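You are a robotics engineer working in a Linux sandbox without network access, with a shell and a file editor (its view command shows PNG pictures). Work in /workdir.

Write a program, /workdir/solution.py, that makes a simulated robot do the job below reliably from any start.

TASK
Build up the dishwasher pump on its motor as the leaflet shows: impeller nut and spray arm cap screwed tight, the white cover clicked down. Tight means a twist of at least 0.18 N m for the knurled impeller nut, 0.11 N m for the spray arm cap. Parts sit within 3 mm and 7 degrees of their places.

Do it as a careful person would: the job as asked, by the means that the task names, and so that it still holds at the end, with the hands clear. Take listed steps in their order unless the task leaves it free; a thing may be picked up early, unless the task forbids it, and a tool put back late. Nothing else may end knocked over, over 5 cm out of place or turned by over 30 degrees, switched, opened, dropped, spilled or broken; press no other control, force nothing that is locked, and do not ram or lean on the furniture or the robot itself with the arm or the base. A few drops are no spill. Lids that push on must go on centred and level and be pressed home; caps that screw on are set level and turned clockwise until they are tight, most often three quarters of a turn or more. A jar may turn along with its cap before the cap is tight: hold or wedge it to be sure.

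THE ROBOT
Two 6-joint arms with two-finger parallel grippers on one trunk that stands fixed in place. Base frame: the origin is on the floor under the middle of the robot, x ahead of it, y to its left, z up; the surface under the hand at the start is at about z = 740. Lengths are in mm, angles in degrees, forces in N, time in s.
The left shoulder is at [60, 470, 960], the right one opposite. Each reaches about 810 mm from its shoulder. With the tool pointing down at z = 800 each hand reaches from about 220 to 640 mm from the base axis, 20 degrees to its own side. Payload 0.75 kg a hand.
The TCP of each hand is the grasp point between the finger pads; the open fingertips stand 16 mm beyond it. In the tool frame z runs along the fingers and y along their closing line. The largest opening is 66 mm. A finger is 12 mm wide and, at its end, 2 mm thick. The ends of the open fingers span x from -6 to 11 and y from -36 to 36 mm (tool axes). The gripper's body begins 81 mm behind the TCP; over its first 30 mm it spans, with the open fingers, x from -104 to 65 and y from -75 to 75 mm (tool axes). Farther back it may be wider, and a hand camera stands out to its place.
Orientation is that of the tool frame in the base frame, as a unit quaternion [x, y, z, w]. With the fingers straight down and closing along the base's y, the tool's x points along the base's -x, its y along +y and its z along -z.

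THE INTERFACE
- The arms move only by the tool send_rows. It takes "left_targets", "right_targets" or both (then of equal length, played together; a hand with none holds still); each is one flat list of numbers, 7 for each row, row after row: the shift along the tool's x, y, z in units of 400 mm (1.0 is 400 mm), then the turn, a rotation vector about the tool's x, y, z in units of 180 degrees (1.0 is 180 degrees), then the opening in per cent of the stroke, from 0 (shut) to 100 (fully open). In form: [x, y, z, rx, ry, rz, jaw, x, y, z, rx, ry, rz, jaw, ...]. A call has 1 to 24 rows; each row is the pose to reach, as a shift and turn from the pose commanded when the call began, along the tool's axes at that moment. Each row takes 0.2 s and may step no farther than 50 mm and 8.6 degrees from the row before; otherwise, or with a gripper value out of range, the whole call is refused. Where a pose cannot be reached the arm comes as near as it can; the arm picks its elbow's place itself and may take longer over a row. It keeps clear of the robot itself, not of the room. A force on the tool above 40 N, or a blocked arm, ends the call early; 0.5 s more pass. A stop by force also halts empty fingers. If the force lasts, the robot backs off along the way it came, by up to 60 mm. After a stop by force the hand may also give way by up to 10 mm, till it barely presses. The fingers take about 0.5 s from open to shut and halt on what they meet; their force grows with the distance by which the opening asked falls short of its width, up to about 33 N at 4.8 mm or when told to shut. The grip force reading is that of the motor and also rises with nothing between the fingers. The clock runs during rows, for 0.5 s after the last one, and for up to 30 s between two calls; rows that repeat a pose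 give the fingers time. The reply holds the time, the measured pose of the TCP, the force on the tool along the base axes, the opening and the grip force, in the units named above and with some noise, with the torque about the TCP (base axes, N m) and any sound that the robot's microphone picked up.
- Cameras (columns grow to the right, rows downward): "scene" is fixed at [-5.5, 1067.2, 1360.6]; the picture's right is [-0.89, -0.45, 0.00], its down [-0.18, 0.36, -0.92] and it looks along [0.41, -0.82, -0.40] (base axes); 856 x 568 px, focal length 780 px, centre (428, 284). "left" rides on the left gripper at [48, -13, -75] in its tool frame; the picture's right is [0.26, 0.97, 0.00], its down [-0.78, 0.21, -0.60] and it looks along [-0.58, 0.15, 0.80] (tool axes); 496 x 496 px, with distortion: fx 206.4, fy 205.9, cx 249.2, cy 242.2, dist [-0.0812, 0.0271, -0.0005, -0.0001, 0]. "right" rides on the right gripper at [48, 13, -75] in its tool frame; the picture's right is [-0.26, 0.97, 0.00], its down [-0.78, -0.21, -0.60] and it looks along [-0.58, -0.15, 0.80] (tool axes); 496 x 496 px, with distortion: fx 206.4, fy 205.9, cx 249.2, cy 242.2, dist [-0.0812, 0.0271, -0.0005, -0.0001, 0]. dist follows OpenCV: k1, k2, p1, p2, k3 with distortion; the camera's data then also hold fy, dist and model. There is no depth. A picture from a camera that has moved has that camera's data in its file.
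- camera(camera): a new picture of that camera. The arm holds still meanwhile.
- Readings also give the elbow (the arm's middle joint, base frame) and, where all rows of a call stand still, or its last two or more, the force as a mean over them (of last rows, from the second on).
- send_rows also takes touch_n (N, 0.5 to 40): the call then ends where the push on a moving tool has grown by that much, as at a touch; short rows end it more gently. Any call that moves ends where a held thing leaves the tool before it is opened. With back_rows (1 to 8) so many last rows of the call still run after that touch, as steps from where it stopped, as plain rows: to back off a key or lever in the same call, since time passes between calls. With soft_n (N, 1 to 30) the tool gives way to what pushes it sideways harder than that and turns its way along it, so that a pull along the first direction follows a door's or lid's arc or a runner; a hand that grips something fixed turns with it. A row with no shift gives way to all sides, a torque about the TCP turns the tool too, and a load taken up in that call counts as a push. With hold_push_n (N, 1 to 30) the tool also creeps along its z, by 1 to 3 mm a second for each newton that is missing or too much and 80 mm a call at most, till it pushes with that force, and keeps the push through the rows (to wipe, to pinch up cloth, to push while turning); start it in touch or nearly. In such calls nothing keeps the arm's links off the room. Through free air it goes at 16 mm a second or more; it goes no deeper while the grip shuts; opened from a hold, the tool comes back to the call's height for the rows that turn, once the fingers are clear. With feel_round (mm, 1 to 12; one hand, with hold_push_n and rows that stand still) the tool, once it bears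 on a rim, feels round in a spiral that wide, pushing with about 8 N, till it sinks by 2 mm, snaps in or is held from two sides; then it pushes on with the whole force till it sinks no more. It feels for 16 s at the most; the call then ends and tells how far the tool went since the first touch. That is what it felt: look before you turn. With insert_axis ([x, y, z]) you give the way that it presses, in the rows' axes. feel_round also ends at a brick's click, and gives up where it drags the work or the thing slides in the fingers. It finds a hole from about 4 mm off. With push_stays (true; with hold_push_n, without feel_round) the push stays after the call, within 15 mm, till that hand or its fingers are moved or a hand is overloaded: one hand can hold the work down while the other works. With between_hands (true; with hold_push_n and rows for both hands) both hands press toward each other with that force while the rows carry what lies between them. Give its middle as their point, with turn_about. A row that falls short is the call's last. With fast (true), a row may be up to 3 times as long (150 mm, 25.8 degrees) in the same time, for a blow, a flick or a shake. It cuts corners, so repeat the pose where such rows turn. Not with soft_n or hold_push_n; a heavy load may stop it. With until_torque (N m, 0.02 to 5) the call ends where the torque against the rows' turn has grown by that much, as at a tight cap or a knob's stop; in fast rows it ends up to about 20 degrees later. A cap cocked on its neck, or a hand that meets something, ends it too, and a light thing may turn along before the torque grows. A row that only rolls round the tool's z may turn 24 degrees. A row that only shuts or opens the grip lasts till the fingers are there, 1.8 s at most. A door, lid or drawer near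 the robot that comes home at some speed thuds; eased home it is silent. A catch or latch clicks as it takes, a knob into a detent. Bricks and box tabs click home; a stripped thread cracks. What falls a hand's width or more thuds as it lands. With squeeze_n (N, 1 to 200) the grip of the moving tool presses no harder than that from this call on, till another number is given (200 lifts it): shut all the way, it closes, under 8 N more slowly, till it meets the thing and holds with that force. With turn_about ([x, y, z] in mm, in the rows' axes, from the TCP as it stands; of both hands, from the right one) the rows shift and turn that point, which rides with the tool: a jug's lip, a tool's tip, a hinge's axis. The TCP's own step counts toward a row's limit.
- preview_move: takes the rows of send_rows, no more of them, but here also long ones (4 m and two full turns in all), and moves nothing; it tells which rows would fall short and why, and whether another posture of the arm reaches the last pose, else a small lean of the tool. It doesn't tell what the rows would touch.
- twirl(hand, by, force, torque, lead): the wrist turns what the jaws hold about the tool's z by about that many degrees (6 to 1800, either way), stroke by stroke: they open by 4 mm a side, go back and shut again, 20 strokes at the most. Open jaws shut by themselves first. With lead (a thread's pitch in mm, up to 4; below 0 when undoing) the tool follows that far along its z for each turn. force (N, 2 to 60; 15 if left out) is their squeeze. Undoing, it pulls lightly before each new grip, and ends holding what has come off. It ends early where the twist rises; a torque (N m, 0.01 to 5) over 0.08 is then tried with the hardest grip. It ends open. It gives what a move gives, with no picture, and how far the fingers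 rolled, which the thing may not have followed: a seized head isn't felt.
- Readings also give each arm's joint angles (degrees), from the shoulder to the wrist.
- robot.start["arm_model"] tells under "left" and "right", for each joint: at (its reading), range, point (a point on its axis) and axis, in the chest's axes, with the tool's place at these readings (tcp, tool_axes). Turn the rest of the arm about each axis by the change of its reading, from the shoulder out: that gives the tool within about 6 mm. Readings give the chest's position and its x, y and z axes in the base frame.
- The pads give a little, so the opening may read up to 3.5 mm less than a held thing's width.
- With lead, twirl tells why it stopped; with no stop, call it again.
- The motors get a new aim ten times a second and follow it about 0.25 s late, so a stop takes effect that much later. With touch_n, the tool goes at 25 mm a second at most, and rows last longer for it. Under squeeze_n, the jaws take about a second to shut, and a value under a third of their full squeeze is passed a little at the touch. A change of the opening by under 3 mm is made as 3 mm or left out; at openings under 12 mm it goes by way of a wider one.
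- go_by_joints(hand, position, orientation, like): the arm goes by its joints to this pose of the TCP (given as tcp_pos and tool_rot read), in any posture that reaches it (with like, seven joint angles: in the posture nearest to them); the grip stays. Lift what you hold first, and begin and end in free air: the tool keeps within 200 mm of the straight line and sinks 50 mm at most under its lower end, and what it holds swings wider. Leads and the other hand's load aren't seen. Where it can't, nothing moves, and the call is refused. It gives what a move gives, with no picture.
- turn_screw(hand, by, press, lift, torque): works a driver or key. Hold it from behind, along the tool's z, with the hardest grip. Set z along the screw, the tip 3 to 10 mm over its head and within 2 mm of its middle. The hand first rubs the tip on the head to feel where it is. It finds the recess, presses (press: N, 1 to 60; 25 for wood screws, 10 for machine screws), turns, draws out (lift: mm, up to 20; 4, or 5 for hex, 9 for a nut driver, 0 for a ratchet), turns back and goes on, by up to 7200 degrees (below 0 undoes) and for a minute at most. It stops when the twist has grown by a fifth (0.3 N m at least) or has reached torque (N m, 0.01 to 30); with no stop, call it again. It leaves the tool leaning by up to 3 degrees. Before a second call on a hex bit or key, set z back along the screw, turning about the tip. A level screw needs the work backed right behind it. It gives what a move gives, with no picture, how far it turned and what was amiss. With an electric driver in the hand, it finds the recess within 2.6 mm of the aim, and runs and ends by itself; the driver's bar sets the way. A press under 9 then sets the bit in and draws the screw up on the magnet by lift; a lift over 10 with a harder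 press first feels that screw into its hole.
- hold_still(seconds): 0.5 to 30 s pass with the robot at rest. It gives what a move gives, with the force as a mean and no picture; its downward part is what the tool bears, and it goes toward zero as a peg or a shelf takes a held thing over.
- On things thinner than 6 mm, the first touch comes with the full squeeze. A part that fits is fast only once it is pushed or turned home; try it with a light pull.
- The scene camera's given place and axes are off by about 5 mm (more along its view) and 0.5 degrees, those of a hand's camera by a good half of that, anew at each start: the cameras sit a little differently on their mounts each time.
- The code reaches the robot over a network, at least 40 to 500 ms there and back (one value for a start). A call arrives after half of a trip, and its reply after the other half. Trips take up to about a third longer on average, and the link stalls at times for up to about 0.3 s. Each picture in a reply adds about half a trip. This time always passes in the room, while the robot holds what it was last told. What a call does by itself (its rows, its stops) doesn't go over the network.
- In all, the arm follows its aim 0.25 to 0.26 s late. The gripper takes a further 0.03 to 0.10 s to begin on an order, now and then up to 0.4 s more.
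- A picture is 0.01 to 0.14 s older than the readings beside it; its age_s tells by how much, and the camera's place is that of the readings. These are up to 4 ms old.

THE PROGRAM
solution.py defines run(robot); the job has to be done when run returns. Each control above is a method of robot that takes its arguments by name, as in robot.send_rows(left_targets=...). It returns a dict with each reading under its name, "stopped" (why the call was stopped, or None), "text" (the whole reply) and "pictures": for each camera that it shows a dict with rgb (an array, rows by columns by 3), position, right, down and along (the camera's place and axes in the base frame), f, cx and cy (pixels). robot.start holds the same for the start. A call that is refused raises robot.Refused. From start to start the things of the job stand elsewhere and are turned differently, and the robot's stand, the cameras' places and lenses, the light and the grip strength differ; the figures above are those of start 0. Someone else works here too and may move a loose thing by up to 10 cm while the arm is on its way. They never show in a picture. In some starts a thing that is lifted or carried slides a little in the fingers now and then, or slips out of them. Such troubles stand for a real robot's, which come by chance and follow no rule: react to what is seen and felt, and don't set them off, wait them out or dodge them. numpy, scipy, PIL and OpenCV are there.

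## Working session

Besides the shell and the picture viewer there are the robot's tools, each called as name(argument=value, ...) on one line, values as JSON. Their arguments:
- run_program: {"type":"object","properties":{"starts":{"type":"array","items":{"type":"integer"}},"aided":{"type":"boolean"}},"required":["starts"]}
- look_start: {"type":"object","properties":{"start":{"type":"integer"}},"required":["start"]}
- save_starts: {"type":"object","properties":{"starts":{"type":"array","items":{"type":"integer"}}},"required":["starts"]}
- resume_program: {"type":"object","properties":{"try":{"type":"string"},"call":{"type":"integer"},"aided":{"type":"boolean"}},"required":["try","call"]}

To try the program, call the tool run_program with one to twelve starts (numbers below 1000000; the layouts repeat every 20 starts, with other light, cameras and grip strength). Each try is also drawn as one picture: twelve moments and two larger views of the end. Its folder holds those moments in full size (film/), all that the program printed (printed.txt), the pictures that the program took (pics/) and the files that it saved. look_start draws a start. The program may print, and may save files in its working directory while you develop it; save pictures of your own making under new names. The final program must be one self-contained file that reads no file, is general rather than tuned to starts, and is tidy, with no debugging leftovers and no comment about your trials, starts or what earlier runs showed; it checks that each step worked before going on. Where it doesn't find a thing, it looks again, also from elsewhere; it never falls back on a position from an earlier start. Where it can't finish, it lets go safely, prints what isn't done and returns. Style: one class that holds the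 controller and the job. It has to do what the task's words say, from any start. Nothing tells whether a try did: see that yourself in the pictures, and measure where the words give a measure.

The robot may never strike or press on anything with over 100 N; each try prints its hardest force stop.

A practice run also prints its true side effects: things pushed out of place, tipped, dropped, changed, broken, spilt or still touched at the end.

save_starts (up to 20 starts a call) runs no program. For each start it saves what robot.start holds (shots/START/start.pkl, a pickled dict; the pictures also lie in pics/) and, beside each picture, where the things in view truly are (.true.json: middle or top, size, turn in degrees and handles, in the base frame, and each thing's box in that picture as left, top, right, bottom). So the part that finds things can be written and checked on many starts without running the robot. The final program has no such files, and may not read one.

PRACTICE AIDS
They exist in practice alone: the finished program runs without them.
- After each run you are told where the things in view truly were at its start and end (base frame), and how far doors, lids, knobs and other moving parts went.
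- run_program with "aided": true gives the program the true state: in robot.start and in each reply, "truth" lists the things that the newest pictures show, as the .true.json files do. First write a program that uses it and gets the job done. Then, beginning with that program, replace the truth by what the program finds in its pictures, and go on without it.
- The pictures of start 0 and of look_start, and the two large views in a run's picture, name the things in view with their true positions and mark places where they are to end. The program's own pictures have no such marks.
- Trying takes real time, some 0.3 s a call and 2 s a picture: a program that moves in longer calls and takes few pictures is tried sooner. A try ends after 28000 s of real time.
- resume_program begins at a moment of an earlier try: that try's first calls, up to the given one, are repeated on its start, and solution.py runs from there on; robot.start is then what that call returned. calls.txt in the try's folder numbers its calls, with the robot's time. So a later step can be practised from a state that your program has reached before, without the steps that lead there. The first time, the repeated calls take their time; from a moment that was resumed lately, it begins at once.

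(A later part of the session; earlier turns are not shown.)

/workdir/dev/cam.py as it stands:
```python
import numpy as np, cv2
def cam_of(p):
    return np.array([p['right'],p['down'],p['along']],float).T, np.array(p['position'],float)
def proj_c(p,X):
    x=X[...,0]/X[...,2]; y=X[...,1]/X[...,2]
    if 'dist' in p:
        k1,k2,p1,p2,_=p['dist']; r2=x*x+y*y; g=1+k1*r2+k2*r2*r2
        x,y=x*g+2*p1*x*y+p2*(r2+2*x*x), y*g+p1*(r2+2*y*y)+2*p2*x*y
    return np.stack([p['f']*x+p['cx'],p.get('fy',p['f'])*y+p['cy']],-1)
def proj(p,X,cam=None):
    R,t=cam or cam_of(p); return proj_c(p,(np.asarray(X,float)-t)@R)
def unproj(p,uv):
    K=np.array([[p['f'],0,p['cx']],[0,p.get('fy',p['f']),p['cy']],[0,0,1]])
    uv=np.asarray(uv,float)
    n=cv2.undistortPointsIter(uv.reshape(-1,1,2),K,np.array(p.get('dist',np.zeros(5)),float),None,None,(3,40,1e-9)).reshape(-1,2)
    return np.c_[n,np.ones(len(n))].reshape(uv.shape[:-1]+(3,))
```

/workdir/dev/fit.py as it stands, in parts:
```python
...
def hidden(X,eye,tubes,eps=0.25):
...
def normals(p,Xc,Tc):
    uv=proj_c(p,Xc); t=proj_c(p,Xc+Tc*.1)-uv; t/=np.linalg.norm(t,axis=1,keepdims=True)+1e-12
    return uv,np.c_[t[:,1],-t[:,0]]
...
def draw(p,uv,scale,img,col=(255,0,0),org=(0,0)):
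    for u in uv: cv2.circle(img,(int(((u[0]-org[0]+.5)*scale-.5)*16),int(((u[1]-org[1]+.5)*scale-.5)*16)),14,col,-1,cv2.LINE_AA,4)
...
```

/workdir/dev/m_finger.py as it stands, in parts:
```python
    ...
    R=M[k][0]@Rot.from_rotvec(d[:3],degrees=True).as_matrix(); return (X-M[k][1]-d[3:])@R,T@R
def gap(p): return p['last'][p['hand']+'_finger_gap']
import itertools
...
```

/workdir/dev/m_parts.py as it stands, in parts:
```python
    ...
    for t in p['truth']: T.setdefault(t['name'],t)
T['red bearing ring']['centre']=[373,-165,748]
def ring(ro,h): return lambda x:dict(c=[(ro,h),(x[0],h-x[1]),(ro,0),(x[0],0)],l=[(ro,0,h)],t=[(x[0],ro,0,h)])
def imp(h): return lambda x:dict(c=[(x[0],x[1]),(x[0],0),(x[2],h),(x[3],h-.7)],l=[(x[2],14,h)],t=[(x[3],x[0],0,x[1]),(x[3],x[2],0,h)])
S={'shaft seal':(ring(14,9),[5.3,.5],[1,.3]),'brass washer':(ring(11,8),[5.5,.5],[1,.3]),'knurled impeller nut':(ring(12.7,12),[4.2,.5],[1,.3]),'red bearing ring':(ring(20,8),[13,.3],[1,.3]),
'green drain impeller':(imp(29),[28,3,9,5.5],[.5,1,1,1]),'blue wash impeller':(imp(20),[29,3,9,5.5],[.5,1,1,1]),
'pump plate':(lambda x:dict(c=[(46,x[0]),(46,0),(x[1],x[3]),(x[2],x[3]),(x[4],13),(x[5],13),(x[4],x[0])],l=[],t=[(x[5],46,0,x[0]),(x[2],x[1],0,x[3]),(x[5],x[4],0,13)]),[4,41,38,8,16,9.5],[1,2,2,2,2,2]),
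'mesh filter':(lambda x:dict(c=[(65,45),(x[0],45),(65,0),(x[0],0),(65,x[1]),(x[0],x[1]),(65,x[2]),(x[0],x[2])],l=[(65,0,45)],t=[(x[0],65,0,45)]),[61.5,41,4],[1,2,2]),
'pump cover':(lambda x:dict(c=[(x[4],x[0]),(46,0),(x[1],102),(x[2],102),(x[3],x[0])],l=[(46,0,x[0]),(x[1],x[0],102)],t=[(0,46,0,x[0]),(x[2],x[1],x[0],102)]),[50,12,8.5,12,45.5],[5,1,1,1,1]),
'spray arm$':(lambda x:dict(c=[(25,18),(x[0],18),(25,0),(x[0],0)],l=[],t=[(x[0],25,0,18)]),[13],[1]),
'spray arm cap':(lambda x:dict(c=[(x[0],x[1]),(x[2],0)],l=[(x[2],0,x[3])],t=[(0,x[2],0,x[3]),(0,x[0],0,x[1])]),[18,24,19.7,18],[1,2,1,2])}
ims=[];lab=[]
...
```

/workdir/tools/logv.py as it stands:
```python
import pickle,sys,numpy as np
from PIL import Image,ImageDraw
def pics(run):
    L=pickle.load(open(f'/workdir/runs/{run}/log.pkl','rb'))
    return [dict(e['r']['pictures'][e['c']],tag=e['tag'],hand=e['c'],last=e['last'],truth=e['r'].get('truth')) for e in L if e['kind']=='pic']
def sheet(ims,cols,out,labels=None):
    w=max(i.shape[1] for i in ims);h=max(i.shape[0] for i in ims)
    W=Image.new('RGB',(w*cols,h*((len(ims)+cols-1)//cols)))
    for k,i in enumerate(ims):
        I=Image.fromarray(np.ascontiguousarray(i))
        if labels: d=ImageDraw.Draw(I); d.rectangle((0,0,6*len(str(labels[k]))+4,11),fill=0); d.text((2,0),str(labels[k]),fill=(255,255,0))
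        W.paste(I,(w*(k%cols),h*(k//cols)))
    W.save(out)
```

View /workdir/tmp/a.png

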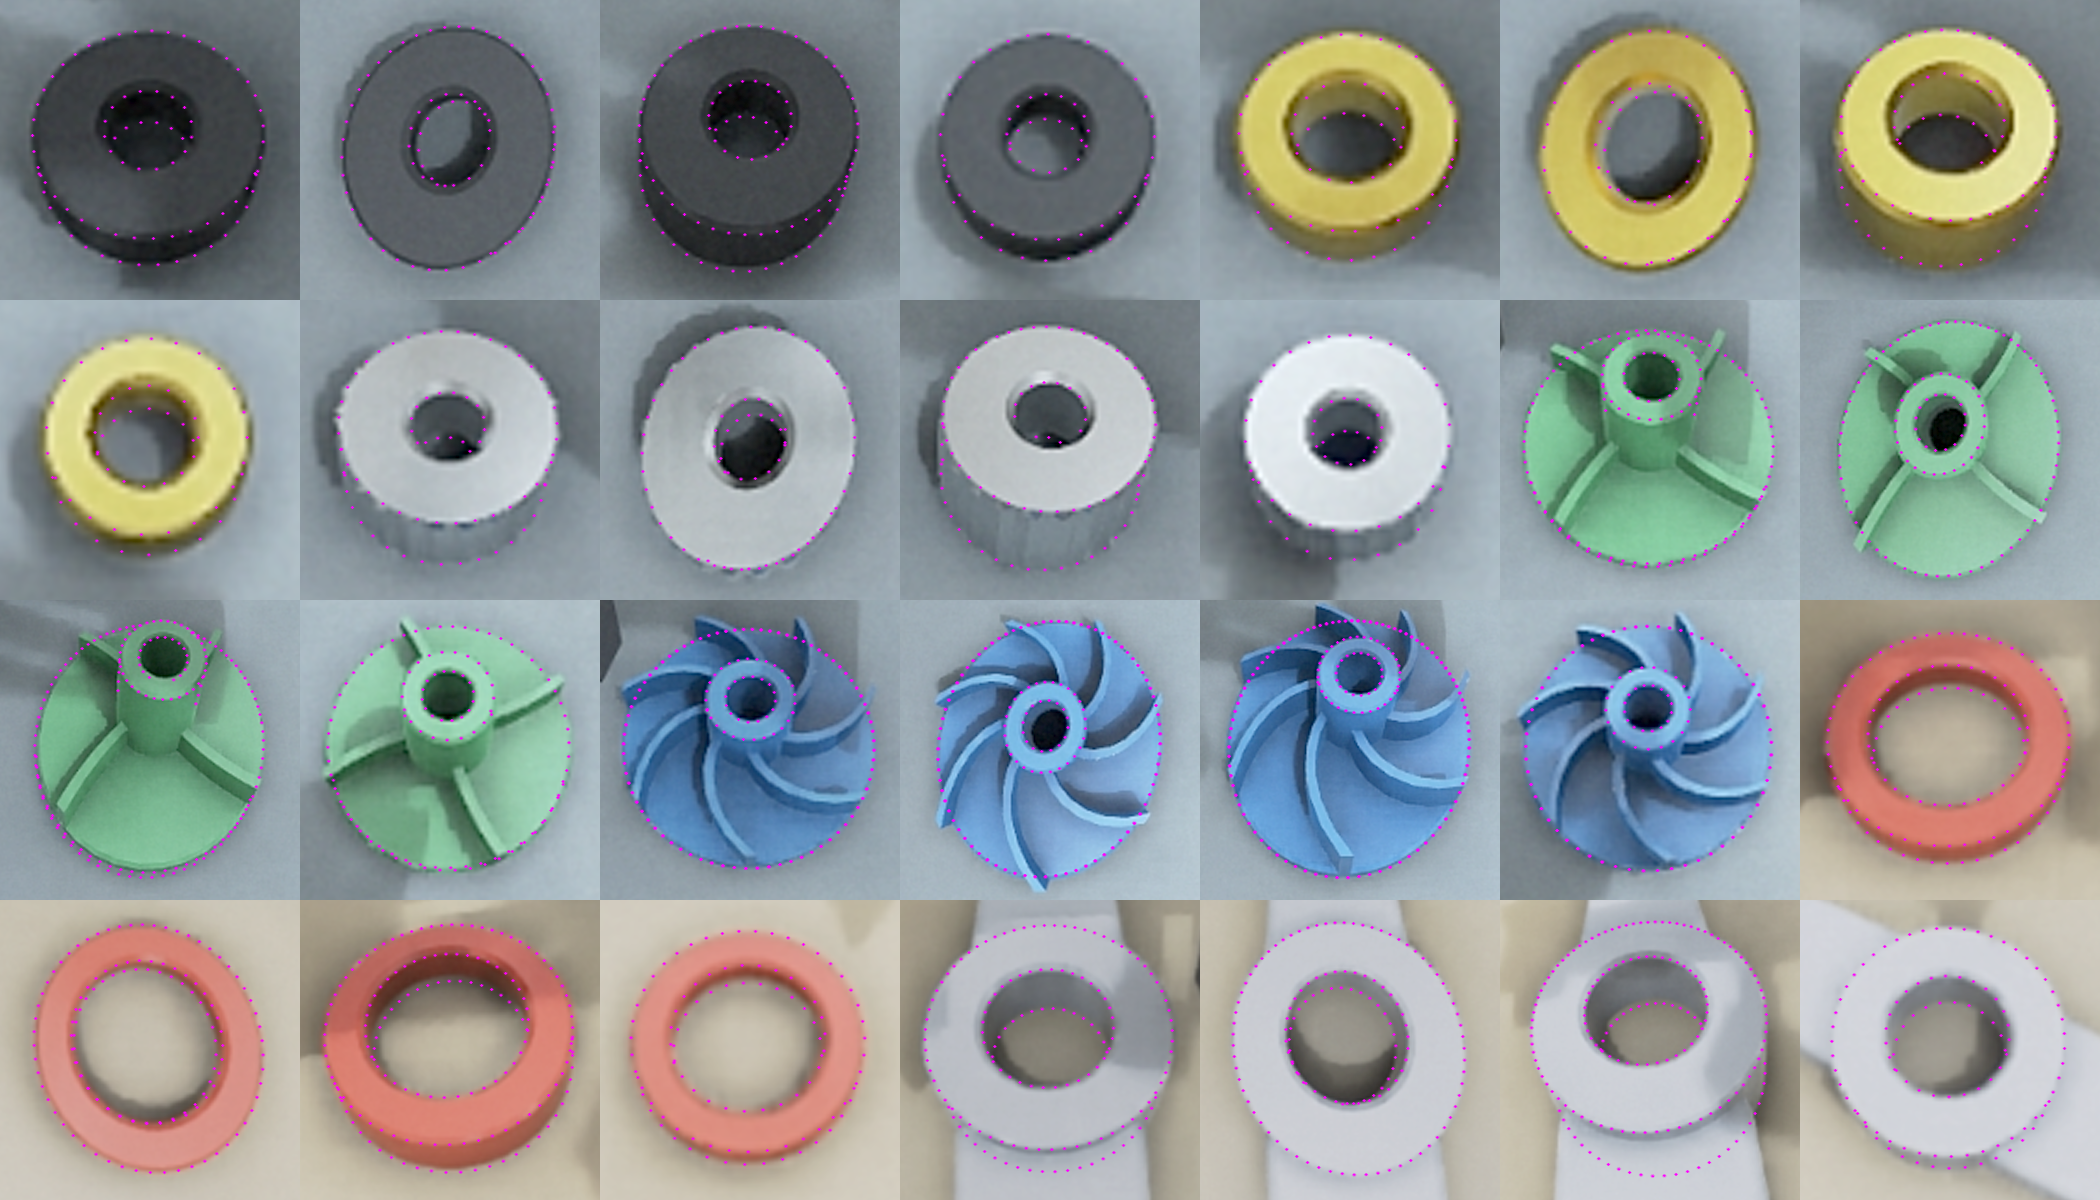

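```bash
cd /workdir; cat > dev/vis.py <<'EOF'
import numpy as np, cv2, itertools
from cam import *
from fit import hidden, normals, crop, draw
from scipy.spatial.transform import Rotation as Rot
FL=[((4,-.09,16.1),(-1,.01,15.3),5),((-2.39,.27,13),(-19.13,4.93,-34),30),((8.95,4.35,12),(13.57,13.37,-10),25)]
HULLS=[[(8,0,16.8),(8,2.4,16.8),(-1.7,0,15.1),(-1.7,2.4,15.1),(-23,6,-45),(-23,45,-45),(17,5,-27),(17.3,20.5,-27)],
       [(x,y,z) for x,z in((17,-25),(27,-30),(32,-40),(28,-52),(-22,-45),(-30,-70),(10,-70)) for y in(5.5,45)]]
def mount0(h):
    s=1 if h=='left' else -1
    R=np.array([[0.256*s, 0.9667, 0.0], [-0.7745, 0.2055*s, -0.5983], [-0.5785, 0.1525*s, 0.8013]]).T
    U,_,V=np.linalg.svd(R); return U@V,np.array([48.15,-12.9*s,-74.4])
def flines(gap):
    out=[]
    for s in(-1,1):
        m=np.array([1,s,1])
        for i,(a,b,n) in enumerate(FL):
            a=np.array(a);b=np.array(b);k=np.linspace(0,1,n)[:,None]
            out.append(np.c_[(a+(b-a)*k+[0,gap/2,0])*m,np.tile((b-a)*m/np.linalg.norm(b-a)*s*(-1 if i==2 else 1),(n,1))])
    out=np.vstack(out); return out[:,:3],out[:,3:]
def chan(p,w):
    key=('ch',tuple(w))
    if key not in p: p[key]=cv2.GaussianBlur(p['rgb'].astype(np.float32)@np.array(w,np.float32),(0,0),.7)
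    return p[key]
GREY=(1/3,1/3,1/3); DARK=(-1/3,-1/3,-1/3)
def rm(im,g,i=cv2.INTER_LINEAR):
    g=g.astype(np.float32); return cv2.remap(im,g[...,0],g[...,1],i,borderMode=cv2.BORDER_REPLICATE)
def edge(im,uv,n,w,thr=1.5,full=8):
    "im falls along n"
    s=np.arange(-w-1,w+1.01,.5); t=np.c_[-n[:,1],n[:,0]]
    pr=sum(rm(im,uv[:,None]+s[None,:,None]*n[:,None]+o*t[:,None],cv2.INTER_CUBIC) for o in(-1,0,1))/3
    g=pr[:,:-2]-pr[:,2:]; s=s[1:-1]
    pk=np.zeros_like(g); pk[:,1:-1]=np.where((g[:,1:-1]>=g[:,:-2])&(g[:,1:-1]>g[:,2:]),np.maximum(g[:,1:-1],0),0)
    k=np.clip(np.argmax(np.sqrt(pk)*np.exp(-.5*(s/(w*.7))**2),1),1,len(s)-2); i=np.arange(len(k))
    a,b,c=g[i,k-1],g[i,k],g[i,k+1]; o=s[k]+.5*np.clip(.5*(a-c)/(a-2*b+c-1e-9),-1,1)
    return o,np.where(pk[i,k]>thr,np.minimum(b/full,1),0)
def gap(p): return p['last'][p['hand']+'_finger_gap']
def calib_mount(P):
    R0,t0=mount0(P[0]['hand']); O=np.array(list(itertools.product(np.arange(-10,10.1,.8),repeat=3))); sc=0
    for p in P[:2]:
        X,T=flines(gap(p)); X=(X-t0)@R0; uv,n=normals(p,X,T@R0); U=proj_c(p,X[None]-(O@R0)[:,None]); im=np.log(chan(p,GREY)+30)
        sc=sc+np.clip(rm(im,U+2*n)-rm(im,U-2*n),-.2,.6).mean(1)
    d=np.r_[0,0,0,O[sc.argmax()]]
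    def tc(d,X): return (X-t0-d[3:])@R0@Rot.from_rotvec(d[:3],degrees=True).as_matrix()
    for w in(4,3,2,1.5,1.5):
        H=np.diag(1/np.array([.3,.3,.3,3,3,3])**2); b=-H@d
        for p in P:
            X,T=flines(gap(p)); uv,n=normals(p,tc(d,X),T@R0); o,wt=edge(chan(p,DARK),uv,n,w,4,20)
            Jm=np.stack([((proj_c(p,tc(d+e*1e-3,X))-uv)*n).sum(1)/1e-3 for e in np.eye(6)],1); wt=wt/(1+(o/(w*.3))**2)/.6**2
            H+=Jm.T@(Jm*wt[:,None]); b+=Jm.T@(o*wt)
        d=d+np.linalg.solve(H,b)
    return R0@Rot.from_rotvec(d[:3],degrees=True).as_matrix(),t0+d[3:],d
def fmask(p,M):
    m=np.zeros((496,496),np.uint8)
    for s in(-1,1):
        for H in HULLS:
            X=((np.array(H,float)+[0,gap(p)/2,0])*[1,s,1]-M[1])@M[0]
            k=np.linspace(0,1,12)[:,None,None,None]; X=(X[:,None]*k+X[None]*(1-k)).reshape(-1,3); X=X[X[:,2]>.45*np.hypot(X[:,0],X[:,1])]
            if len(X)>2: cv2.fillConvexPoly(m,cv2.convexHull(proj_c(p,X).round().astype(np.int32)),1)
    m[430:]=1
    m=cv2.dilate(m,np.ones((7,7),np.uint8)); m[:3]=1;m[:,:3]=1;m[:,-3:]=1
    return m
def tube_samples(m,eye,step=2.5,f=206):
    "circles: (r,z,side) side=+1 outer,-1 bore"
    X=[];T=[];I=[]
    for k,(r,z,side) in enumerate(m['c']):
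        n=int(np.clip(2*np.pi*r*f/np.linalg.norm(eye-[0,0,z])/step,16,160)); a=np.arange(n)*2*np.pi/n
        X.append(np.c_[r*np.cos(a),r*np.sin(a),np.full(n,z)]); T.append(np.c_[-np.sin(a),np.cos(a),0*a]*side); I+=[k]*n
    D=np.hypot(eye[0],eye[1]); a0=np.arctan2(eye[1],eye[0])
    for k,(r,z0,z1) in enumerate(m['l']):
        n=int((z1-z0)*f*D/np.linalg.norm(eye-[0,0,(z0+z1)/2])**2/step)
        if D<r*1.2 or n<1: continue
        z=z0+(z1-z0)*(np.arange(n)+.5)/n
        for s in(-1,1):
            a=a0+s*np.arccos(r/D); X.append(np.c_[np.full(n,r*np.cos(a)),np.full(n,r*np.sin(a)),z]); T.append(np.tile([0,0,s*1.],(n,1))); I+=[len(m['c'])+k]*n
    X=np.vstack(X);T=np.vstack(T);I=np.array(I)
    v=~hidden(X,eye,m['t']); X,T,I=X[v],T[v],I[v]
    d=X-eye; d/=np.linalg.norm(d,axis=1,keepdims=True); out=np.cross(d,T); out/=np.linalg.norm(out,axis=1,keepdims=True)+1e-9
    Y=X+out*.8
    sil=~hidden(Y-d*30,None,m['t']) if False else ~seg_hit(Y-d*200,Y+d*200,m['t'])
    return X,T,I,sil
def seg_hit(A,B,tubes,eps=0.):
    d=B-A; hit=np.zeros(len(A),bool)
    dz=np.where(np.abs(d[:,2])<1e-6,1e-6,d[:,2]); a=(d[:,:2]**2).sum(1)+1e-12; b=(A[:,:2]*d[:,:2]).sum(1); c=(A[:,:2]**2).sum(1)
    for ri,ro,z0,z1 in tubes:
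        t0=(z0+eps-A[:,2])/dz; t1=(z1-eps-A[:,2])/dz
        lo=np.clip(np.minimum(t0,t1),0,1); hi=np.clip(np.maximum(t0,t1),0,1)
        tm=np.clip(-b/a,lo,hi); f=lambda t:np.sqrt(np.maximum(a*t*t+2*b*t+c,0))
        hit|=(hi>lo)&(f(tm)<ro-eps)&(np.maximum(f(lo),f(hi))>(ri+eps if ri>0 else -1))
    return hit
GREEN=(-.5,1,-.5);BLUE=(-1,0,1);YEL=(.5,.5,-1);RED=(1,-1,0);WHITE=(0,0,1)
MOD={
'dishwasher pump motor':dict(z=740,ch=DARK,c=[(70,56,1),(67,56,-1),(37.7,70.5,1),(34.3,70.5,-1),(3.6,123,1),(62,0,1)],l=[],t=[(0,62,0,42),(0,70,42,46.5),(67,70,46.5,56),(34.3,37.7,46.5,70.5),(0,5,46.5,111),(0,3.6,111,123)]),
'shaft seal':dict(ch=DARK,c=[(14,8.7,1),(14,.3,1)],l=[(14,0,9)],t=[(0,14,.3,8.7)]),
'brass washer':dict(ch=YEL,c=[(11,7.7,1),(11,.3,1),(5.7,7.3,-1)],l=[(11,0,8)],t=[(5.7,11,.3,7.3)]),
'knurled impeller nut':dict(ch=GREY,c=[(12.7,12,1),(4.3,11.2,-1)],l=[],t=[(4.3,12.7,0,11.2)]),
'green drain impeller':dict(ch=GREEN,c=[(28,3,1),(28,0,1),(5.4,28.3,-1)],l=[],t=[(0,28,0,3),(5.4,9,3,28.3)]),
'blue wash impeller':dict(ch=BLUE,c=[(30,3,1),(30,0,1),(5.4,19.3,-1),(9.2,20,1)],l=[],t=[(0,30,0,3),(5.4,9,3,19.3)]),
'pump plate':dict(ch=GREY,c=[(46,3,1),(38.3,8,-1),(16.8,13,1),(10.7,13,-1)],l=[],t=[(10.7,46,0,3),(38.3,41,3,8),(10.7,16.8,3,13)]),
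'mesh filter':dict(ch=GREY,c=[(65,45,1),(61.5,45,-1)],l=[],t=[(61.5,65,0,45)]),
'red bearing ring':dict(ch=RED,c=[(20,7.7,1),(20,.3,1),(13.3,7.5,-1),(13.3,.5,-1)],l=[(20,0,8)],t=[(13.3,20,.3,7.5)]),
'pump cover':dict(ch=WHITE,c=[(45,53,1),(46,0,1),(8.4,102,-1)],l=[(45.7,0,50)],t=[(0,45,0,53),(8.4,12.3,53,102)]),
'spray arm':dict(ch=WHITE,c=[(25,18,1),(13.3,17.5,-1)],l=[],t=[(13.3,25,0,17.5)]),
'spray arm cap':dict(ch=DARK,c=[(18,24,1),(19.7,0,1)],l=[(19.7,0,15)],t=[(0,19.7,0,15),(0,18,15,24)])}
def observe(p,m,R,t,w,mask):
    "R,t body->camera"
    X,T,I,sil=tube_samples(m,-R.T@t); Xc=X@R.T+t; v=Xc[:,2]>.5*np.hypot(Xc[:,0],Xc[:,1]); X,T,I,sil,Xc=X[v],T[v],I[v],sil[v],Xc[v]
    if not len(X): return None
    uv,n=normals(p,Xc,T@R.T); n=-n; k=np.clip(uv.round().astype(int),0,495); v=mask[k[:,1],k[:,0]]==0
    if v.sum()<8: return None
    X,I,sil,uv,n=X[v],I[v],sil[v],uv[v],n[v]
    o1,w1=edge(chan(p,m['ch']),uv,n,w); o2,w2=edge(chan(p,GREY),uv,n,w)
    o=np.where(sil,o1,o2); wt=np.where(sil,w1,w2*.5)
    return dict(X=X,I=I,sil=sil,uv=uv,n=n,o=o,wt=wt)
EOF
cat > dev/ba.py <<'EOF'
import sys; sys.path.insert(0,'/workdir/tools'); sys.path.insert(0,'/workdir/dev')
from logv import *; from vis import *; from kin import *
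def readpose(p):
    R0,t0=mount0(p['hand']); Rc,c=cam_of(p); U,_,V=np.linalg.svd(Rc); R=U@V@R0.T
    return np.array(p['last'][p['hand']+'_tcp_pos']),R
def campose(p,M,d):
    t,R=readpose(p); R=R@Rot.from_rotvec(d[:3],degrees=True).as_matrix(); t=t+R@d[3:]
    return R@M[0],t+R@M[1]
def things(p):
    return [(t['name'],np.r_[t['centre'][:2],t['foot_top_z'][0]]) for t in p['truth'] if t['name'] in MOD]
def score(p,M,d,mask,w):
    Rc,c=campose(p,M,d); H=np.zeros((6,6)); b=np.zeros(6); tot=0;cnt=0; obs=[]
    for name,x in things(p):
        if np.linalg.norm(x-c)>330: continue
        o=observe(p,MOD[name],Rc.T,Rc.T@(x-c),w,mask)
        if o is None: continue
        Jm=np.stack([((proj(p,o['X']+x,campose(p,M,d+e*1e-3))-o['uv'])*o['n']).sum(1)/1e-3 for e in np.eye(6)],1)
        wt=o['wt']/(1+(o['o']/(w*.35))**2); H+=Jm.T@(Jm*wt[:,None]); b+=Jm.T@(o['o']*wt); tot+=(o['wt']*(np.abs(o['o'])<.8)).sum(); cnt+=len(wt); o['name']=name; obs.append(o)
    return H,b,tot/max(cnt,1),obs
def solve(p,M,d0,mask,sched=(8,6,4,3,2,2,1.5,1.5)):
    d=d0.copy(); L=np.diag(1/np.array([2,2,2,4,4,4.])**2)
    for w in sched:
        for i in range(2):
            H,b,s,obs=score(p,M,d,mask,w); d=d+np.linalg.solve(H+L,b-L@(d-d0))
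    return d,s,obs,np.sqrt(np.diag(np.linalg.inv(H+L)))
if __name__=='__main__':
    P=pics(sys.argv[1]); out=[]
    for h in('left','right'):
        Q=[p for p in P if p['hand']==h]; M=calib_mount(Q[::3]); print(h,M[2]); best=np.zeros(6)
        for i,p in enumerate(Q):
            mask=fmask(p,M); c=[solve(p,M,d0,mask) for d0 in (best,np.zeros(6))]; d,s,obs,sd=max(c,key=lambda c:c[1])
            if s>.5: best=d
            q=ik(h,*readpose(p)); print(i,p['tag'][-8:],q.round(0),d,sd.round(1),round(s,2)); out.append(dict(h=h,q=q,d=d,sd=sd,s=s,obs=obs,M=M,i=[k for k,x in enumerate(P) if x is p][0]))
    pickle.dump(out,open('/workdir/tmp/ba.pkl','wb'))
    ims=[]
    for k in (0,8,24,30,37,42):
        o=out[k]; p=P[o['i']]; im=p['rgb'].copy(); im[fmask(p,o['M'])>0]//=2; im[fmask(p,o['M'])>0]+=np.array([0,0,90],np.uint8)
        for b in o['obs']:
            g=(np.abs(b['o'])<.8)&(b['wt']>0); draw(p,b['uv'][g],1,im,(0,255,0)); draw(p,b['uv'][~g],1,im,(255,0,0))
        ims.append(im[::-1,::-1])
    sheet(ims,3,'/workdir/tmp/a.png')
EOF
export OMP_NUM_THREADS=1 OPENBLAS_NUM_THREADS=1; time python3 dev/ba.py 006_start8
```

```text
left [ 0.11 -0.12 -0.01 -9.9  -7.31 10.55]
0 aft seal [-48.  27. 111.   0.  42.   0.] [ 1.33  1.39 -0.44  0.21 -0.15 -3.15] [0.3 0.3 0.2 0.3 0.3 0.5] 0.09
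1 aft seal [-48.  33.  99.  -0.  49.  -0.] [ 1.07 -0.63  0.93  1.22  0.97  0.11] [0.4 0.2 0.2 0.2 0.2 0.4] 0.12
2 aft seal [-48.  22. 125.   2.   7.  -2.] [ 4.03  1.    1.29  0.93  3.47 -0.06] [0.4 0.2 0.2 0.1 0.3 0.4] 0.14
3 aft seal [-48.  22. 110.  -0.  48.  60.] [ 0.94  1.46  0.22 -1.69  2.84  0.44] [0.4 0.1 0.1 0.3 0.4 0.8] 0.1
4 impeller [-31.  25. 112.  -0.  44.   1.] [ 0.85 -1.54  0.22  2.39  3.27 -0.86] [0.3 0.1 0.1 0.2 0.4 0.2] 0.09
5 impeller [-31.  29. 100.  -0.  51.  -0.] [ 1.7  -1.01 -0.68  7.18  8.63 -7.94] [0.1 0.1 0.  0.2 0.2 0.1] 0.32
6 impeller [-31.  19. 126.  -1.  10.   1.] [-2.59 -1.96  0.59  0.87 -1.11  0.12] [0.3 0.2 0.2 0.3 0.3 0.4] 0.08
7 impeller [-31.  19. 111.   0.  51.  60.] [-1.99 -3.9   1.91  5.67  4.91  4.83] [0.5 0.4 0.2 0.6 0.8 0.5] 0.08
8 mp plate [-13.  17. 128.  -1.  34.   1.] [-0.57 -0.17  0.87 -0.1  -0.72  1.17] [0.2 0.1 0.1 0.1 0.2 0.2] 0.11
9 mp plate [-13.  22. 118.  -0.  41.  -0.] [-1.62 -0.02  1.07 -0.29 -1.26  0.38] [0.2 0.1 0.1 0.1 0.2 0.2] 0.13
10 mp plate [-14.  13. 141.   2.   0.  -3.] [2.18 0.31 1.73 0.54 1.26 0.44] [0.2 0.1 0.1 0.1 0.2 0.2] 0.12
11 mp plate [-13.  10. 127.  -1.  42.  60.] [ 1.35 -0.06  0.76  0.21  2.51 -4.26] [0.3 0.2 0.1 0.3 0.5 0.4] 0.12
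12 s washer [-42.  34.  97.   0.  48.  -0.] [-1.79  2.83 -1.75  0.58  1.32 -1.12] [0.4 0.4 0.1 0.2 0.3 0.5] 0.08
13 s washer [-42.  40.  84.   0.  56.  -0.] [-1.54 -3.97 -7.23  1.32  5.3  -4.01] [0.6 0.7 0.4 0.9 0.4 1.4] 0.18
14 s washer [-42.  29. 113.  -1.  13.   1.] [ -3.84   0.41 -10.16  -0.98   2.61  -8.67] [0.4 1.4 0.3 0.5 0.6 1.2] 0.12
15 s washer [-41.  30.  97.   0.  53.  60.] [-3.25  0.16 -0.37 -1.13 -2.3   0.8 ] [0.2 0.1 0.1 0.2 0.4 0.3] 0.08
16 impeller [-33.  41.  82.  -0.  57.  -0.] [-0.42  0.97  2.04 -0.47  0.13  1.8 ] [0.7 0.6 0.1 0.4 0.5 0.3] 0.09
17 impeller [-33.  48.  66.  -0.  67.   0.] [-0.35  0.35  1.69 -0.33 -0.3  -1.87] [1.1 1.1 0.4 0.8 0.8 0.7] 0.06
18 impeller [-33.  34.  99.  -1.  22.   1.] [-1.67 -1.02 -2.02  0.16  0.86 -1.22] [0.6 0.6 0.4 0.3 0.5 0.6] 0.07
19 impeller [-32.  37.  81.  -0.  62.  60.] [2.11 0.14 1.86 1.   7.16 2.71] [0.2 0.1 0.1 0.2 0.4 0.3] 0.19
20 ller nut [-28.  56.  54.  -0.  70.   0.] [ 0.03  0.38  1.6   0.5  -0.27 -0.97] [1.8 1.7 0.5 0.9 0.8 0.9] 0.04
21 ller nut [-28.  61.  44.  -0.  68.   0.] [ 0.13 -0.17 -0.34 -1.39 -1.69  0.09] [2.  1.8 1.9 0.8 1.7 2.2] 0.08
22 ller nut [-28.  46.  78.  -0.  32.   0.] [ 0.03  0.62 -0.16 -0.33 -1.08 -5.1 ] [1.7 1.6 1.9 0.4 1.1 1. ] 0.13
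23 ller nut [-28.  53.  52.  -0.  75.  60.] [-0.98 -1.88 -0.11  7.13  7.66 -9.69] [0.5 0.8 0.2 0.9 0.6 0.7] 0.65
24 h filter [-14.  32.  89.  -0.  59.   0.] [ 0.87 -1.57 -0.57  9.52  9.06 -7.47] [0.2 0.2 0.1 0.3 0.2 0.1] 0.69
25 h filter [-14.  40.  66.  -0.  74.  -0.] [ 1.57 -1.9  -0.17 10.58  9.45 -9.18] [0.2 0.8 0.1 1.4 0.4 0.9] 0.62
26 h filter [-15.  17. 123.  -1.  20.   1.] [ -0.03  -1.19  -1.35   9.13  12.9  -10.77] [0.1 0.1 0.  0.1 0.2 0.1] 0.62
27 h filter [-14.  27.  86.  -0.  68.  60.] [-0.45 -2.6  -0.36  8.1   9.7  -8.53] [0.1 0.1 0.1 0.3 0.3 0.2] 0.69
28 mp motor [-56.  31.  69.   0.  65.  -0.] [  1.13  -1.74  -0.36   8.11   5.49 -12.72] [0.6 0.2 1.9 0.5 0.6 0.2] 0.62
29 mp motor [-55.  37.  65.   1.  54.   1.] [  0.84  -1.25  -0.71   6.17   6.99 -11.66] [0.1 0.2 0.1 0.3 0.4 0.4] 0.64
30 mp motor [-56.  34.  74.   0.  58.  -0.] [  1.09  -1.85  -0.74   7.6    6.14 -12.38] [0.6 0.2 1.9 0.3 0.3 0.1] 0.56
31 mp motor [-56.  33.  79.   1.  38.  -0.] [  0.48  -1.22  -1.19   5.52   8.4  -12.43] [0.1 0.1 0.1 0.1 0.2 0.3] 0.58
32 mp motor [-56.  29.  92.   0.  39.  -0.] [  0.88  -1.51  -1.24   6.76   7.88 -12.58] [0.7 0.1 1.8 0.2 1.1 0.1] 0.49
33 mp motor [-56.  30.  99.   1.  17.  -1.] [  0.18  -1.87  -1.05   6.01  10.28 -12.41] [1.2 0.1 1.6 0.1 0.3 0.1] 0.38
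34 mp motor [-55.  20. 117.  -1.  12.   1.] [ -0.03  -1.83  -1.73   7.01  10.79 -12.79] [0.1 0.1 0.1 0.2 0.2 0.2] 0.56
35 mp motor [-56.  27.  86.   0.  67.  -0.] [  1.83  -1.56  -0.52   8.21   5.51 -11.46] [0.1 0.1 0.1 0.3 0.2 0.2] 0.53
right [  0.13  -0.1   -0.14 -10.     8.56   0.09]
0 mp motor [57. 36. 60. -0. 69.  0.] [-4.47  4.77  1.14 -2.67 -5.24 -4.8 ] [0.6 0.3 2.  0.9 1.1 0.4] 0.29
1 mp motor [57. 38. 67. -0. 61.  0.] [-4.89  5.04  1.32 -0.36 -7.36 -5.31] [0.5 0.3 2.  0.5 0.5 0.3] 0.25
2 mp motor [57. 32. 85. -0. 43.  0.] [-0.67  1.55  0.26  0.26 -0.19 -1.64] [0.7 0.3 1.8 0.5 1.1 0.4] 0.09
3 mp motor [57. 30. 80. -0. 70.  0.] [ 1.78 -2.86  0.16  6.52  0.55  4.93] [0.3 0.2 0.3 0.5 0.7 0.6] 0.15
4 mp cover [32. 34. 77.  0. 70. -0.] [ 0.65  0.01  4.2  10.65  2.4  -3.26] [0.3 0.3 0.2 0.5 0.5 0.6] 0.12
5 mp cover [32. 35. 72.  0. 63. -0.] [ 0.65 -0.71  0.05 -1.21 -0.05  1.01] [0.6 1.4 0.7 2.3 1.8 2.1] 0.06
6 mp cover [ 32.  22. 110.   1.  23.  -1.] [ 2.98  7.3   0.65 -1.58 -1.51 -1.84] [0.6 0.6 0.5 0.7 0.9 0.5] 0.08
7 mp cover [ 32.  16. 125.   1.  14.  -1.] [-3.57  0.14 -2.57 -1.95 -8.    4.13] [0.3 0.4 0.1 0.5 0.6 0.2] 0.17
8 ing ring [44. 34. 99. -0. 47.  0.] [ 0.21 -2.84 -1.66  6.94 -1.97  2.12] [0.9 0.7 0.3 0.9 0.4 1.5] 0.06
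9 ing ring [44. 39. 86. -0. 55.  0.] [ 0.22  0.83 -2.22  5.81  2.86 -2.04] [1.5 1.  0.7 0.6 0.6 0.9] 0.05
10 ing ring [ 44.  28. 114.  -1.  13.   1.] [-1.12  0.04 -3.53  1.98  1.02 -1.39] [1.6 0.9 0.3 1.  0.6 2. ] 0.03
11 ing ring [44. 29. 98.  0. 53. 60.] [-0.1   1.94 -0.04 -2.67  3.19 -1.43] [0.3 0.2 0.2 0.6 0.5 0.2] 0.05
12  arm cap [ 49.  21. 120.   0.  40.  -0.] [ 0.99 -1.14  0.24  4.54  0.32  1.79] [0.3 0.2 0.1 0.3 0.3 0.6] 0.08
13  arm cap [ 49.  25. 109.   0.  47.  -0.] [-2.21  1.14 -1.51  2.48 -1.25 -0.79] [0.4 0.3 0.2 0.5 0.5 0.5] 0.08
14  arm cap [ 49.  15. 133.  -0.   6.   0.] [ 2.94  0.45  0.48 -1.85  0.83  2.34] [0.4 0.2 0.2 0.3 0.5 0.4] 0.07
15  arm cap [ 49.  14. 118.   0.  47.  60.] [ 3.12 -0.56  1.37  0.39  5.43  4.46] [0.3 0.5 0.2 0.6 0.8 1.6] 0.06
16 pray arm [ 19.  23. 119.   1.  39.  -0.] [ 0.66  0.5   0.19  0.05  0.51 -1.9 ] [0.6 0.5 0.2 0.4 0.4 0.5] 0.07
17 pray arm [ 19.  26. 108.   1.  46.  -1.] [-0.03  0.23  0.17 -1.04  0.97 -1.75] [1.8 1.7 1.9 1.1 1.7 1.6] 0.05
18 pray arm [ 19.  17. 133.   4.   5.  -4.] [ 0.31  0.14  0.07 -0.31  1.83 -1.86] [1.4 1.2 1.8 0.4 1.1 0.7] 0.07
19 pray arm [ 19.  16. 117.   1.  46.  59.] [-1.14 -0.54 -0.22 -3.22  0.89 -1.53] [0.9 1.6 0.5 1.9 1.5 1.2] 0.1
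real	0m14.383s
user	0m13.713s
sys	0m0.583s
```

View /workdir/tmp/a.png

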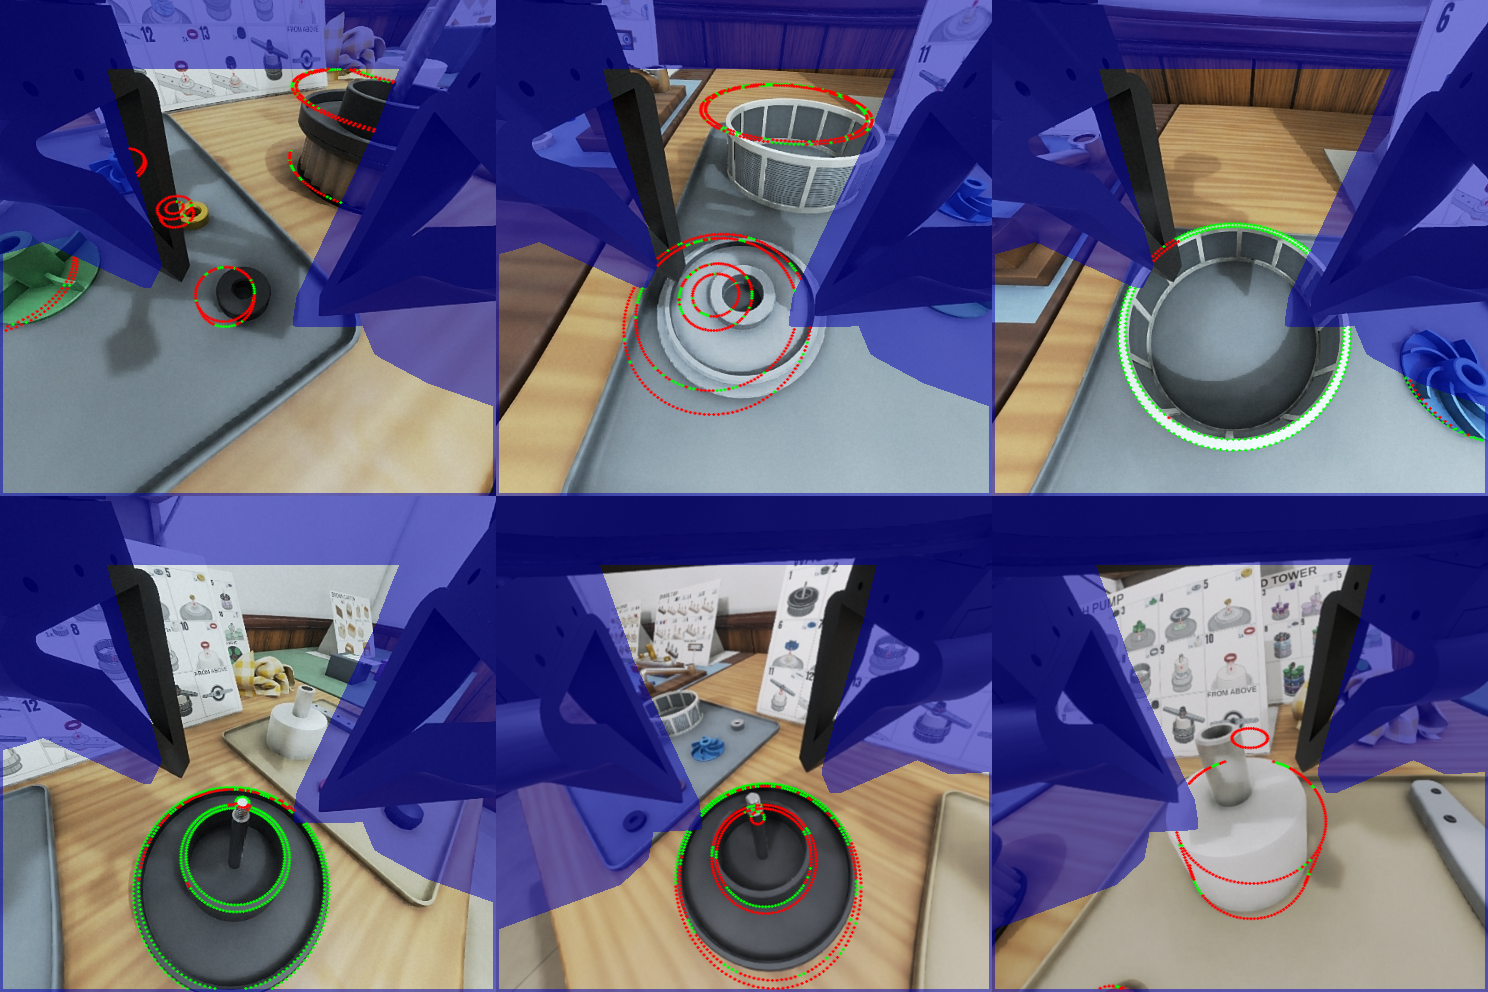

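```bash
cd /workdir; sed -i 's/\*s\*(-1 if i==2 else 1)/*s*(1 if i==2 else -1)/' dev/vis.py; sed -i "s/best=np.zeros(6)$/best=np.array([1,-1.7,-.5,0,0,0]) if h=='left' else np.array([0,0,0,0,0,0.]); best=max((solve(Q[0],M,np.r_[a,b,0,x,y,z],fmask(Q[0],M)) for a in(-3,0,3) for b in (-4,0) for x in(-5,5) for y in(-5,5) for z in(-5,5)),key=lambda c:c[1])[0]/" dev/ba.py; export OMP_NUM_THREADS=1 OPENBLAS_NUM_THREADS=1; time python3 dev/ba.py 006_start8
```

```text
left [-0.23  0.5   0.22 -0.61  1.7   1.34]
0 aft seal [-48.  27. 111.   0.  42.   0.] [ 2.1  -1.44 -0.89 -1.13 -2.79  0.83] [0.1 0.1 0.1 0.1 0.1 0.2] 0.59
1 aft seal [-48.  33.  99.  -0.  49.  -0.] [ 1.87 -1.88 -0.89 -0.66 -3.22 -0.08] [0.1 0.1 0.  0.1 0.1 0.1] 0.56
2 aft seal [-48.  22. 125.   2.   7.  -2.] [ 0.58 -1.4  -1.79 -1.68  1.36 -2.07] [0.1 0.1 0.1 0.1 0.1 0.2] 0.59
3 aft seal [-48.  22. 110.  -0.  48.  60.] [-0.26 -2.38 -0.84 -3.1  -1.57 -0.79] [0.2 0.1 0.1 0.1 0.2 0.2] 0.56
4 impeller [-31.  25. 112.  -0.  44.   1.] [ 1.96 -1.4  -0.94 -0.42 -1.1   1.01] [0.1 0.1 0.  0.1 0.2 0.1] 0.48
5 impeller [-31.  29. 100.  -0.  51.  -0.] [ 1.71 -1.31 -0.85 -0.76 -2.16  0.35] [0.1 0.1 0.  0.1 0.1 0.1] 0.47
6 impeller [-31.  19. 126.  -1.  10.   1.] [ 1.14 -1.92 -1.6  -0.93  3.5   0.93] [0.1 0.1 0.1 0.1 0.1 0.1] 0.5
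7 impeller [-31.  19. 111.   0.  51.  60.] [-0.06 -2.61 -0.61 -1.44 -0.26  1.22] [0.1 0.2 0.1 0.3 0.2 0.2] 0.58
8 mp plate [-13.  17. 128.  -1.  34.   1.] [ 1.31 -1.07 -1.13 -0.18  0.57  1.29] [0.1 0.  0.1 0.1 0.1 0.1] 0.63
9 mp plate [-13.  22. 118.  -0.  41.  -0.] [ 1.48 -1.08 -0.9  -0.17  0.07  0.5 ] [0.1 0.  0.1 0.1 0.1 0.1] 0.65
10 mp plate [-14.  13. 141.   2.   0.  -3.] [-0.35 -1.16 -1.31 -0.17  3.29 -0.78] [0.1 0.  0.1 0.1 0.1 0.1] 0.51
11 mp plate [-13.  10. 127.  -1.  42.  60.] [-0.31 -1.73 -1.13 -0.22 -0.02 -0.03] [0.1 0.1 0.1 0.1 0.2 0.2] 0.68
12 s washer [-42.  34.  97.   0.  48.  -0.] [ 2.62 -1.62 -0.75 -0.44 -2.22  0.58] [0.2 0.2 0.1 0.1 0.1 0.2] 0.51
13 s washer [-42.  40.  84.   0.  56.  -0.] [ 2.31 -0.49 -0.91 -1.46 -2.68  0.32] [0.1 0.2 0.1 0.2 0.1 0.2] 0.56
14 s washer [-42.  29. 113.  -1.  13.   1.] [ 1.41  1.52 -1.98 -1.36  1.79 -1.21] [0.1 0.3 0.1 0.1 0.1 0.2] 0.47
15 s washer [-41.  30.  97.   0.  53.  60.] [ 0.07 -2.6  -0.65 -2.21 -0.52 -0.32] [0.1 0.1 0.  0.1 0.1 0.1] 0.49
16 impeller [-33.  41.  82.  -0.  57.  -0.] [ 1.09 -1.12 -1.03  0.29 -2.59  0.5 ] [0.2 0.2 0.1 0.1 0.2 0.1] 0.65
17 impeller [-33.  48.  66.  -0.  67.   0.] [ 1.94 -1.06 -0.32 -0.68 -2.24 -0.51] [0.3 0.2 0.2 0.2 0.3 0.2] 0.69
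18 impeller [-33.  34.  99.  -1.  22.   1.] [ 0.77 -0.84 -1.44 -0.92  1.69 -2.14] [0.3 0.2 0.2 0.1 0.2 0.2] 0.57
19 impeller [-32.  37.  81.  -0.  62.  60.] [-0.08 -2.55 -0.71 -1.12 -1.82 -0.21] [0.1 0.1 0.  0.1 0.2 0.2] 0.57
20 ller nut [-28.  56.  54.  -0.  70.   0.] [ 2.91 -2.74 -0.16  1.42 -1.48 -0.19] [0.5 0.5 0.1 0.2 0.2 0.2] 0.78
21 ller nut [-28.  61.  44.  -0.  68.   0.] [ 3.   -1.89 -0.09  1.   -1.1  -3.43] [1.7 1.6 1.8 0.6 1.6 1.2] 0.93
22 ller nut [-28.  46.  78.  -0.  32.   0.] [ 2.07 -1.51  0.56  0.5   0.65 -3.7 ] [1.2 0.9 1.8 0.1 0.9 0.4] 0.7
23 ller nut [-28.  53.  52.  -0.  75.  60.] [ 0.04 -3.04  0.05 -0.42 -1.97 -0.45] [0.3 0.5 0.2 0.6 0.4 0.5] 0.63
24 h filter [-14.  32.  89.  -0.  59.   0.] [ 1.71 -1.41 -0.39  0.41 -0.8   2.  ] [0.1 0.2 0.1 0.2 0.1 0.1] 0.66
25 h filter [-14.  40.  66.  -0.  74.  -0.] [ 2.28 -1.53  0.01  1.1  -0.54  0.53] [0.2 0.3 0.1 0.6 0.3 0.4] 0.61
26 h filter [-15.  17. 123.  -1.  20.   1.] [ 0.62 -0.98 -1.19 -0.02  2.88 -1.3 ] [0.1 0.1 0.  0.1 0.2 0.1] 0.64
27 h filter [-14.  27.  86.  -0.  68.  60.] [ 0.13 -2.39 -0.21 -1.08 -0.54  0.95] [0.1 0.1 0.1 0.3 0.3 0.2] 0.67
28 mp motor [-56.  31.  69.   0.  65.  -0.] [ 1.85 -1.71 -0.45 -0.68 -4.31 -3.28] [0.6 0.2 1.9 0.5 0.5 0.2] 0.62
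29 mp motor [-55.  37.  65.   1.  54.   1.] [ 1.53 -1.09 -0.52 -2.94 -3.06 -2.15] [0.1 0.2 0.1 0.3 0.4 0.4] 0.64
30 mp motor [-56.  34.  74.   0.  58.  -0.] [ 1.77 -1.68 -0.54 -1.52 -3.95 -2.85] [0.6 0.2 1.9 0.3 0.3 0.1] 0.55
31 mp motor [-56.  33.  79.   1.  38.  -0.] [ 1.17 -1.05 -1.   -3.58 -1.66 -2.94] [0.1 0.1 0.1 0.1 0.2 0.3] 0.56
32 mp motor [-56.  29.  92.   0.  39.  -0.] [ 1.42 -1.36 -1.31 -2.32 -2.43 -3.07] [0.2 0.1 0.3 0.1 0.2 0.1] 0.5
33 mp motor [-56.  30.  99.   1.  17.  -1.] [ 0.41 -1.4  -1.23 -3.24 -0.05 -2.83] [0.1 0.1 0.1 0.1 0.1 0.1] 0.42
34 mp motor [-55.  20. 117.  -1.  12.   1.] [ 0.65 -1.63 -1.55 -2.16  0.74 -3.26] [0.1 0.1 0.1 0.2 0.2 0.2] 0.55
35 mp motor [-56.  27.  86.   0.  67.  -0.] [ 2.49 -1.41 -0.33 -0.91 -4.58 -1.83] [0.1 0.1 0.1 0.2 0.2 0.2] 0.54
right [ 0.04 -0.01 -0.03  5.57  1.87 -5.91]
0 mp motor [57. 36. 60. -0. 69.  0.] [-4.26 -1.22  1.25  2.11  2.02 -5.  ] [0.6 0.2 1.9 0.5 0.6 0.2] 0.63
1 mp motor [57. 38. 67. -0. 61.  0.] [-3.15 -1.24  4.47  0.99  1.11 -3.68] [0.1 0.1 0.1 0.3 0.3 0.1] 0.59
2 mp motor [57. 32. 85. -0. 43.  0.] [-2.68 -0.87  4.71  0.21 -1.74 -4.61] [0.7 0.1 1.8 0.2 1.  0.2] 0.47
3 mp motor [57. 30. 80. -0. 70.  0.] [-4.91 -1.42  3.86  3.28  1.93 -3.94] [0.1 0.1 0.1 0.3 0.3 0.2] 0.48
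4 mp cover [32. 34. 77.  0. 70. -0.] [-4.58 -0.05  4.06 -0.98  0.48  1.77] [0.1 0.1 0.1 0.3 0.2 0.2] 0.67
5 mp cover [32. 35. 72.  0. 63. -0.] [-4.07 -0.8   4.6   0.46 -1.38  0.22] [0.1 0.2 0.1 0.2 0.2 0.2] 0.76
6 mp cover [ 32.  22. 110.   1.  23.  -1.] [-3.75 -1.61 -0.38  1.07 -7.87  0.45] [0.2 0.2 0.3 0.2 0.2 0.2] 0.51
7 mp cover [ 32.  16. 125.   1.  14.  -1.] [ -2.51   0.63   4.16  -2.95 -11.33  -1.37] [0.3 0.2 0.1 0.3 0.6 0.3] 0.27
8 ing ring [44. 34. 99. -0. 47.  0.] [-1.08  0.85  0.3   0.44  2.03 -1.93] [0.4 0.3 0.2 0.1 0.2 0.2] 0.39
9 ing ring [44. 39. 86. -0. 55.  0.] [-1.92 -0.23  1.37 -0.53  5.25 -0.92] [0.5 0.9 0.5 0.5 0.4 0.7] 0.59
10 ing ring [ 44.  28. 114.  -1.  13.   1.] [-3.84  0.25  1.24 -1.26 -4.23 -3.12] [0.4 0.4 0.3 0.1 0.2 0.2] 0.58
11 ing ring [44. 29. 98.  0. 53. 60.] [-1.97  3.37  5.24  0.85  1.28 -0.1 ] [0.1 0.1 0.  0.1 0.1 0.1] 0.55
12  arm cap [ 49.  21. 120.   0.  40.  -0.] [-2.    1.17  5.8  -1.    2.38  1.85] [0.1 0.1 0.1 0.1 0.2 0.3] 0.32
13  arm cap [ 49.  25. 109.   0.  47.  -0.] [-0.13  4.23  4.96 -4.17  5.24 -2.93] [0.2 0.1 0.1 0.2 0.2 0.3] 0.27
14  arm cap [ 49.  15. 133.  -0.   6.   0.] [-2.51  0.41  0.2  -0.9  -3.12 -1.  ] [0.2 0.1 0.2 0.1 0.2 0.3] 0.2
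15  arm cap [ 49.  14. 118.   0.  47.  60.] [-1.73  3.26  5.33  1.98  2.21 -2.97] [0.1 0.1 0.1 0.2 0.3 0.4] 0.47
16 pray arm [ 19.  23. 119.   1.  39.  -0.] [-2.16 -0.08  5.51 -0.91 -0.1  -2.03] [0.3 0.4 0.1 0.2 0.1 0.2] 0.67
17 pray arm [ 19.  26. 108.   1.  46.  -1.] [-3.28 -1.9   5.47 -0.64  0.01 -3.69] [1.1 1.1 1.9 0.7 1.5 0.8] 0.84
18 pray arm [ 19.  17. 133.   4.   5.  -4.] [-2.86 -0.4   0.63 -1.92 -6.1  -2.19] [0.9 0.4 1.8 0.1 0.9 0.2] 0.68
19 pray arm [ 19.  16. 117.   1.  46.  59.] [ 0.57 -0.79  2.58  2.94  3.75  0.82] [0.4 0.5 0.1 0.6 0.5 0.3] 0.33
real	0m22.698s
user	0m22.251s
sys	0m0.468s
```

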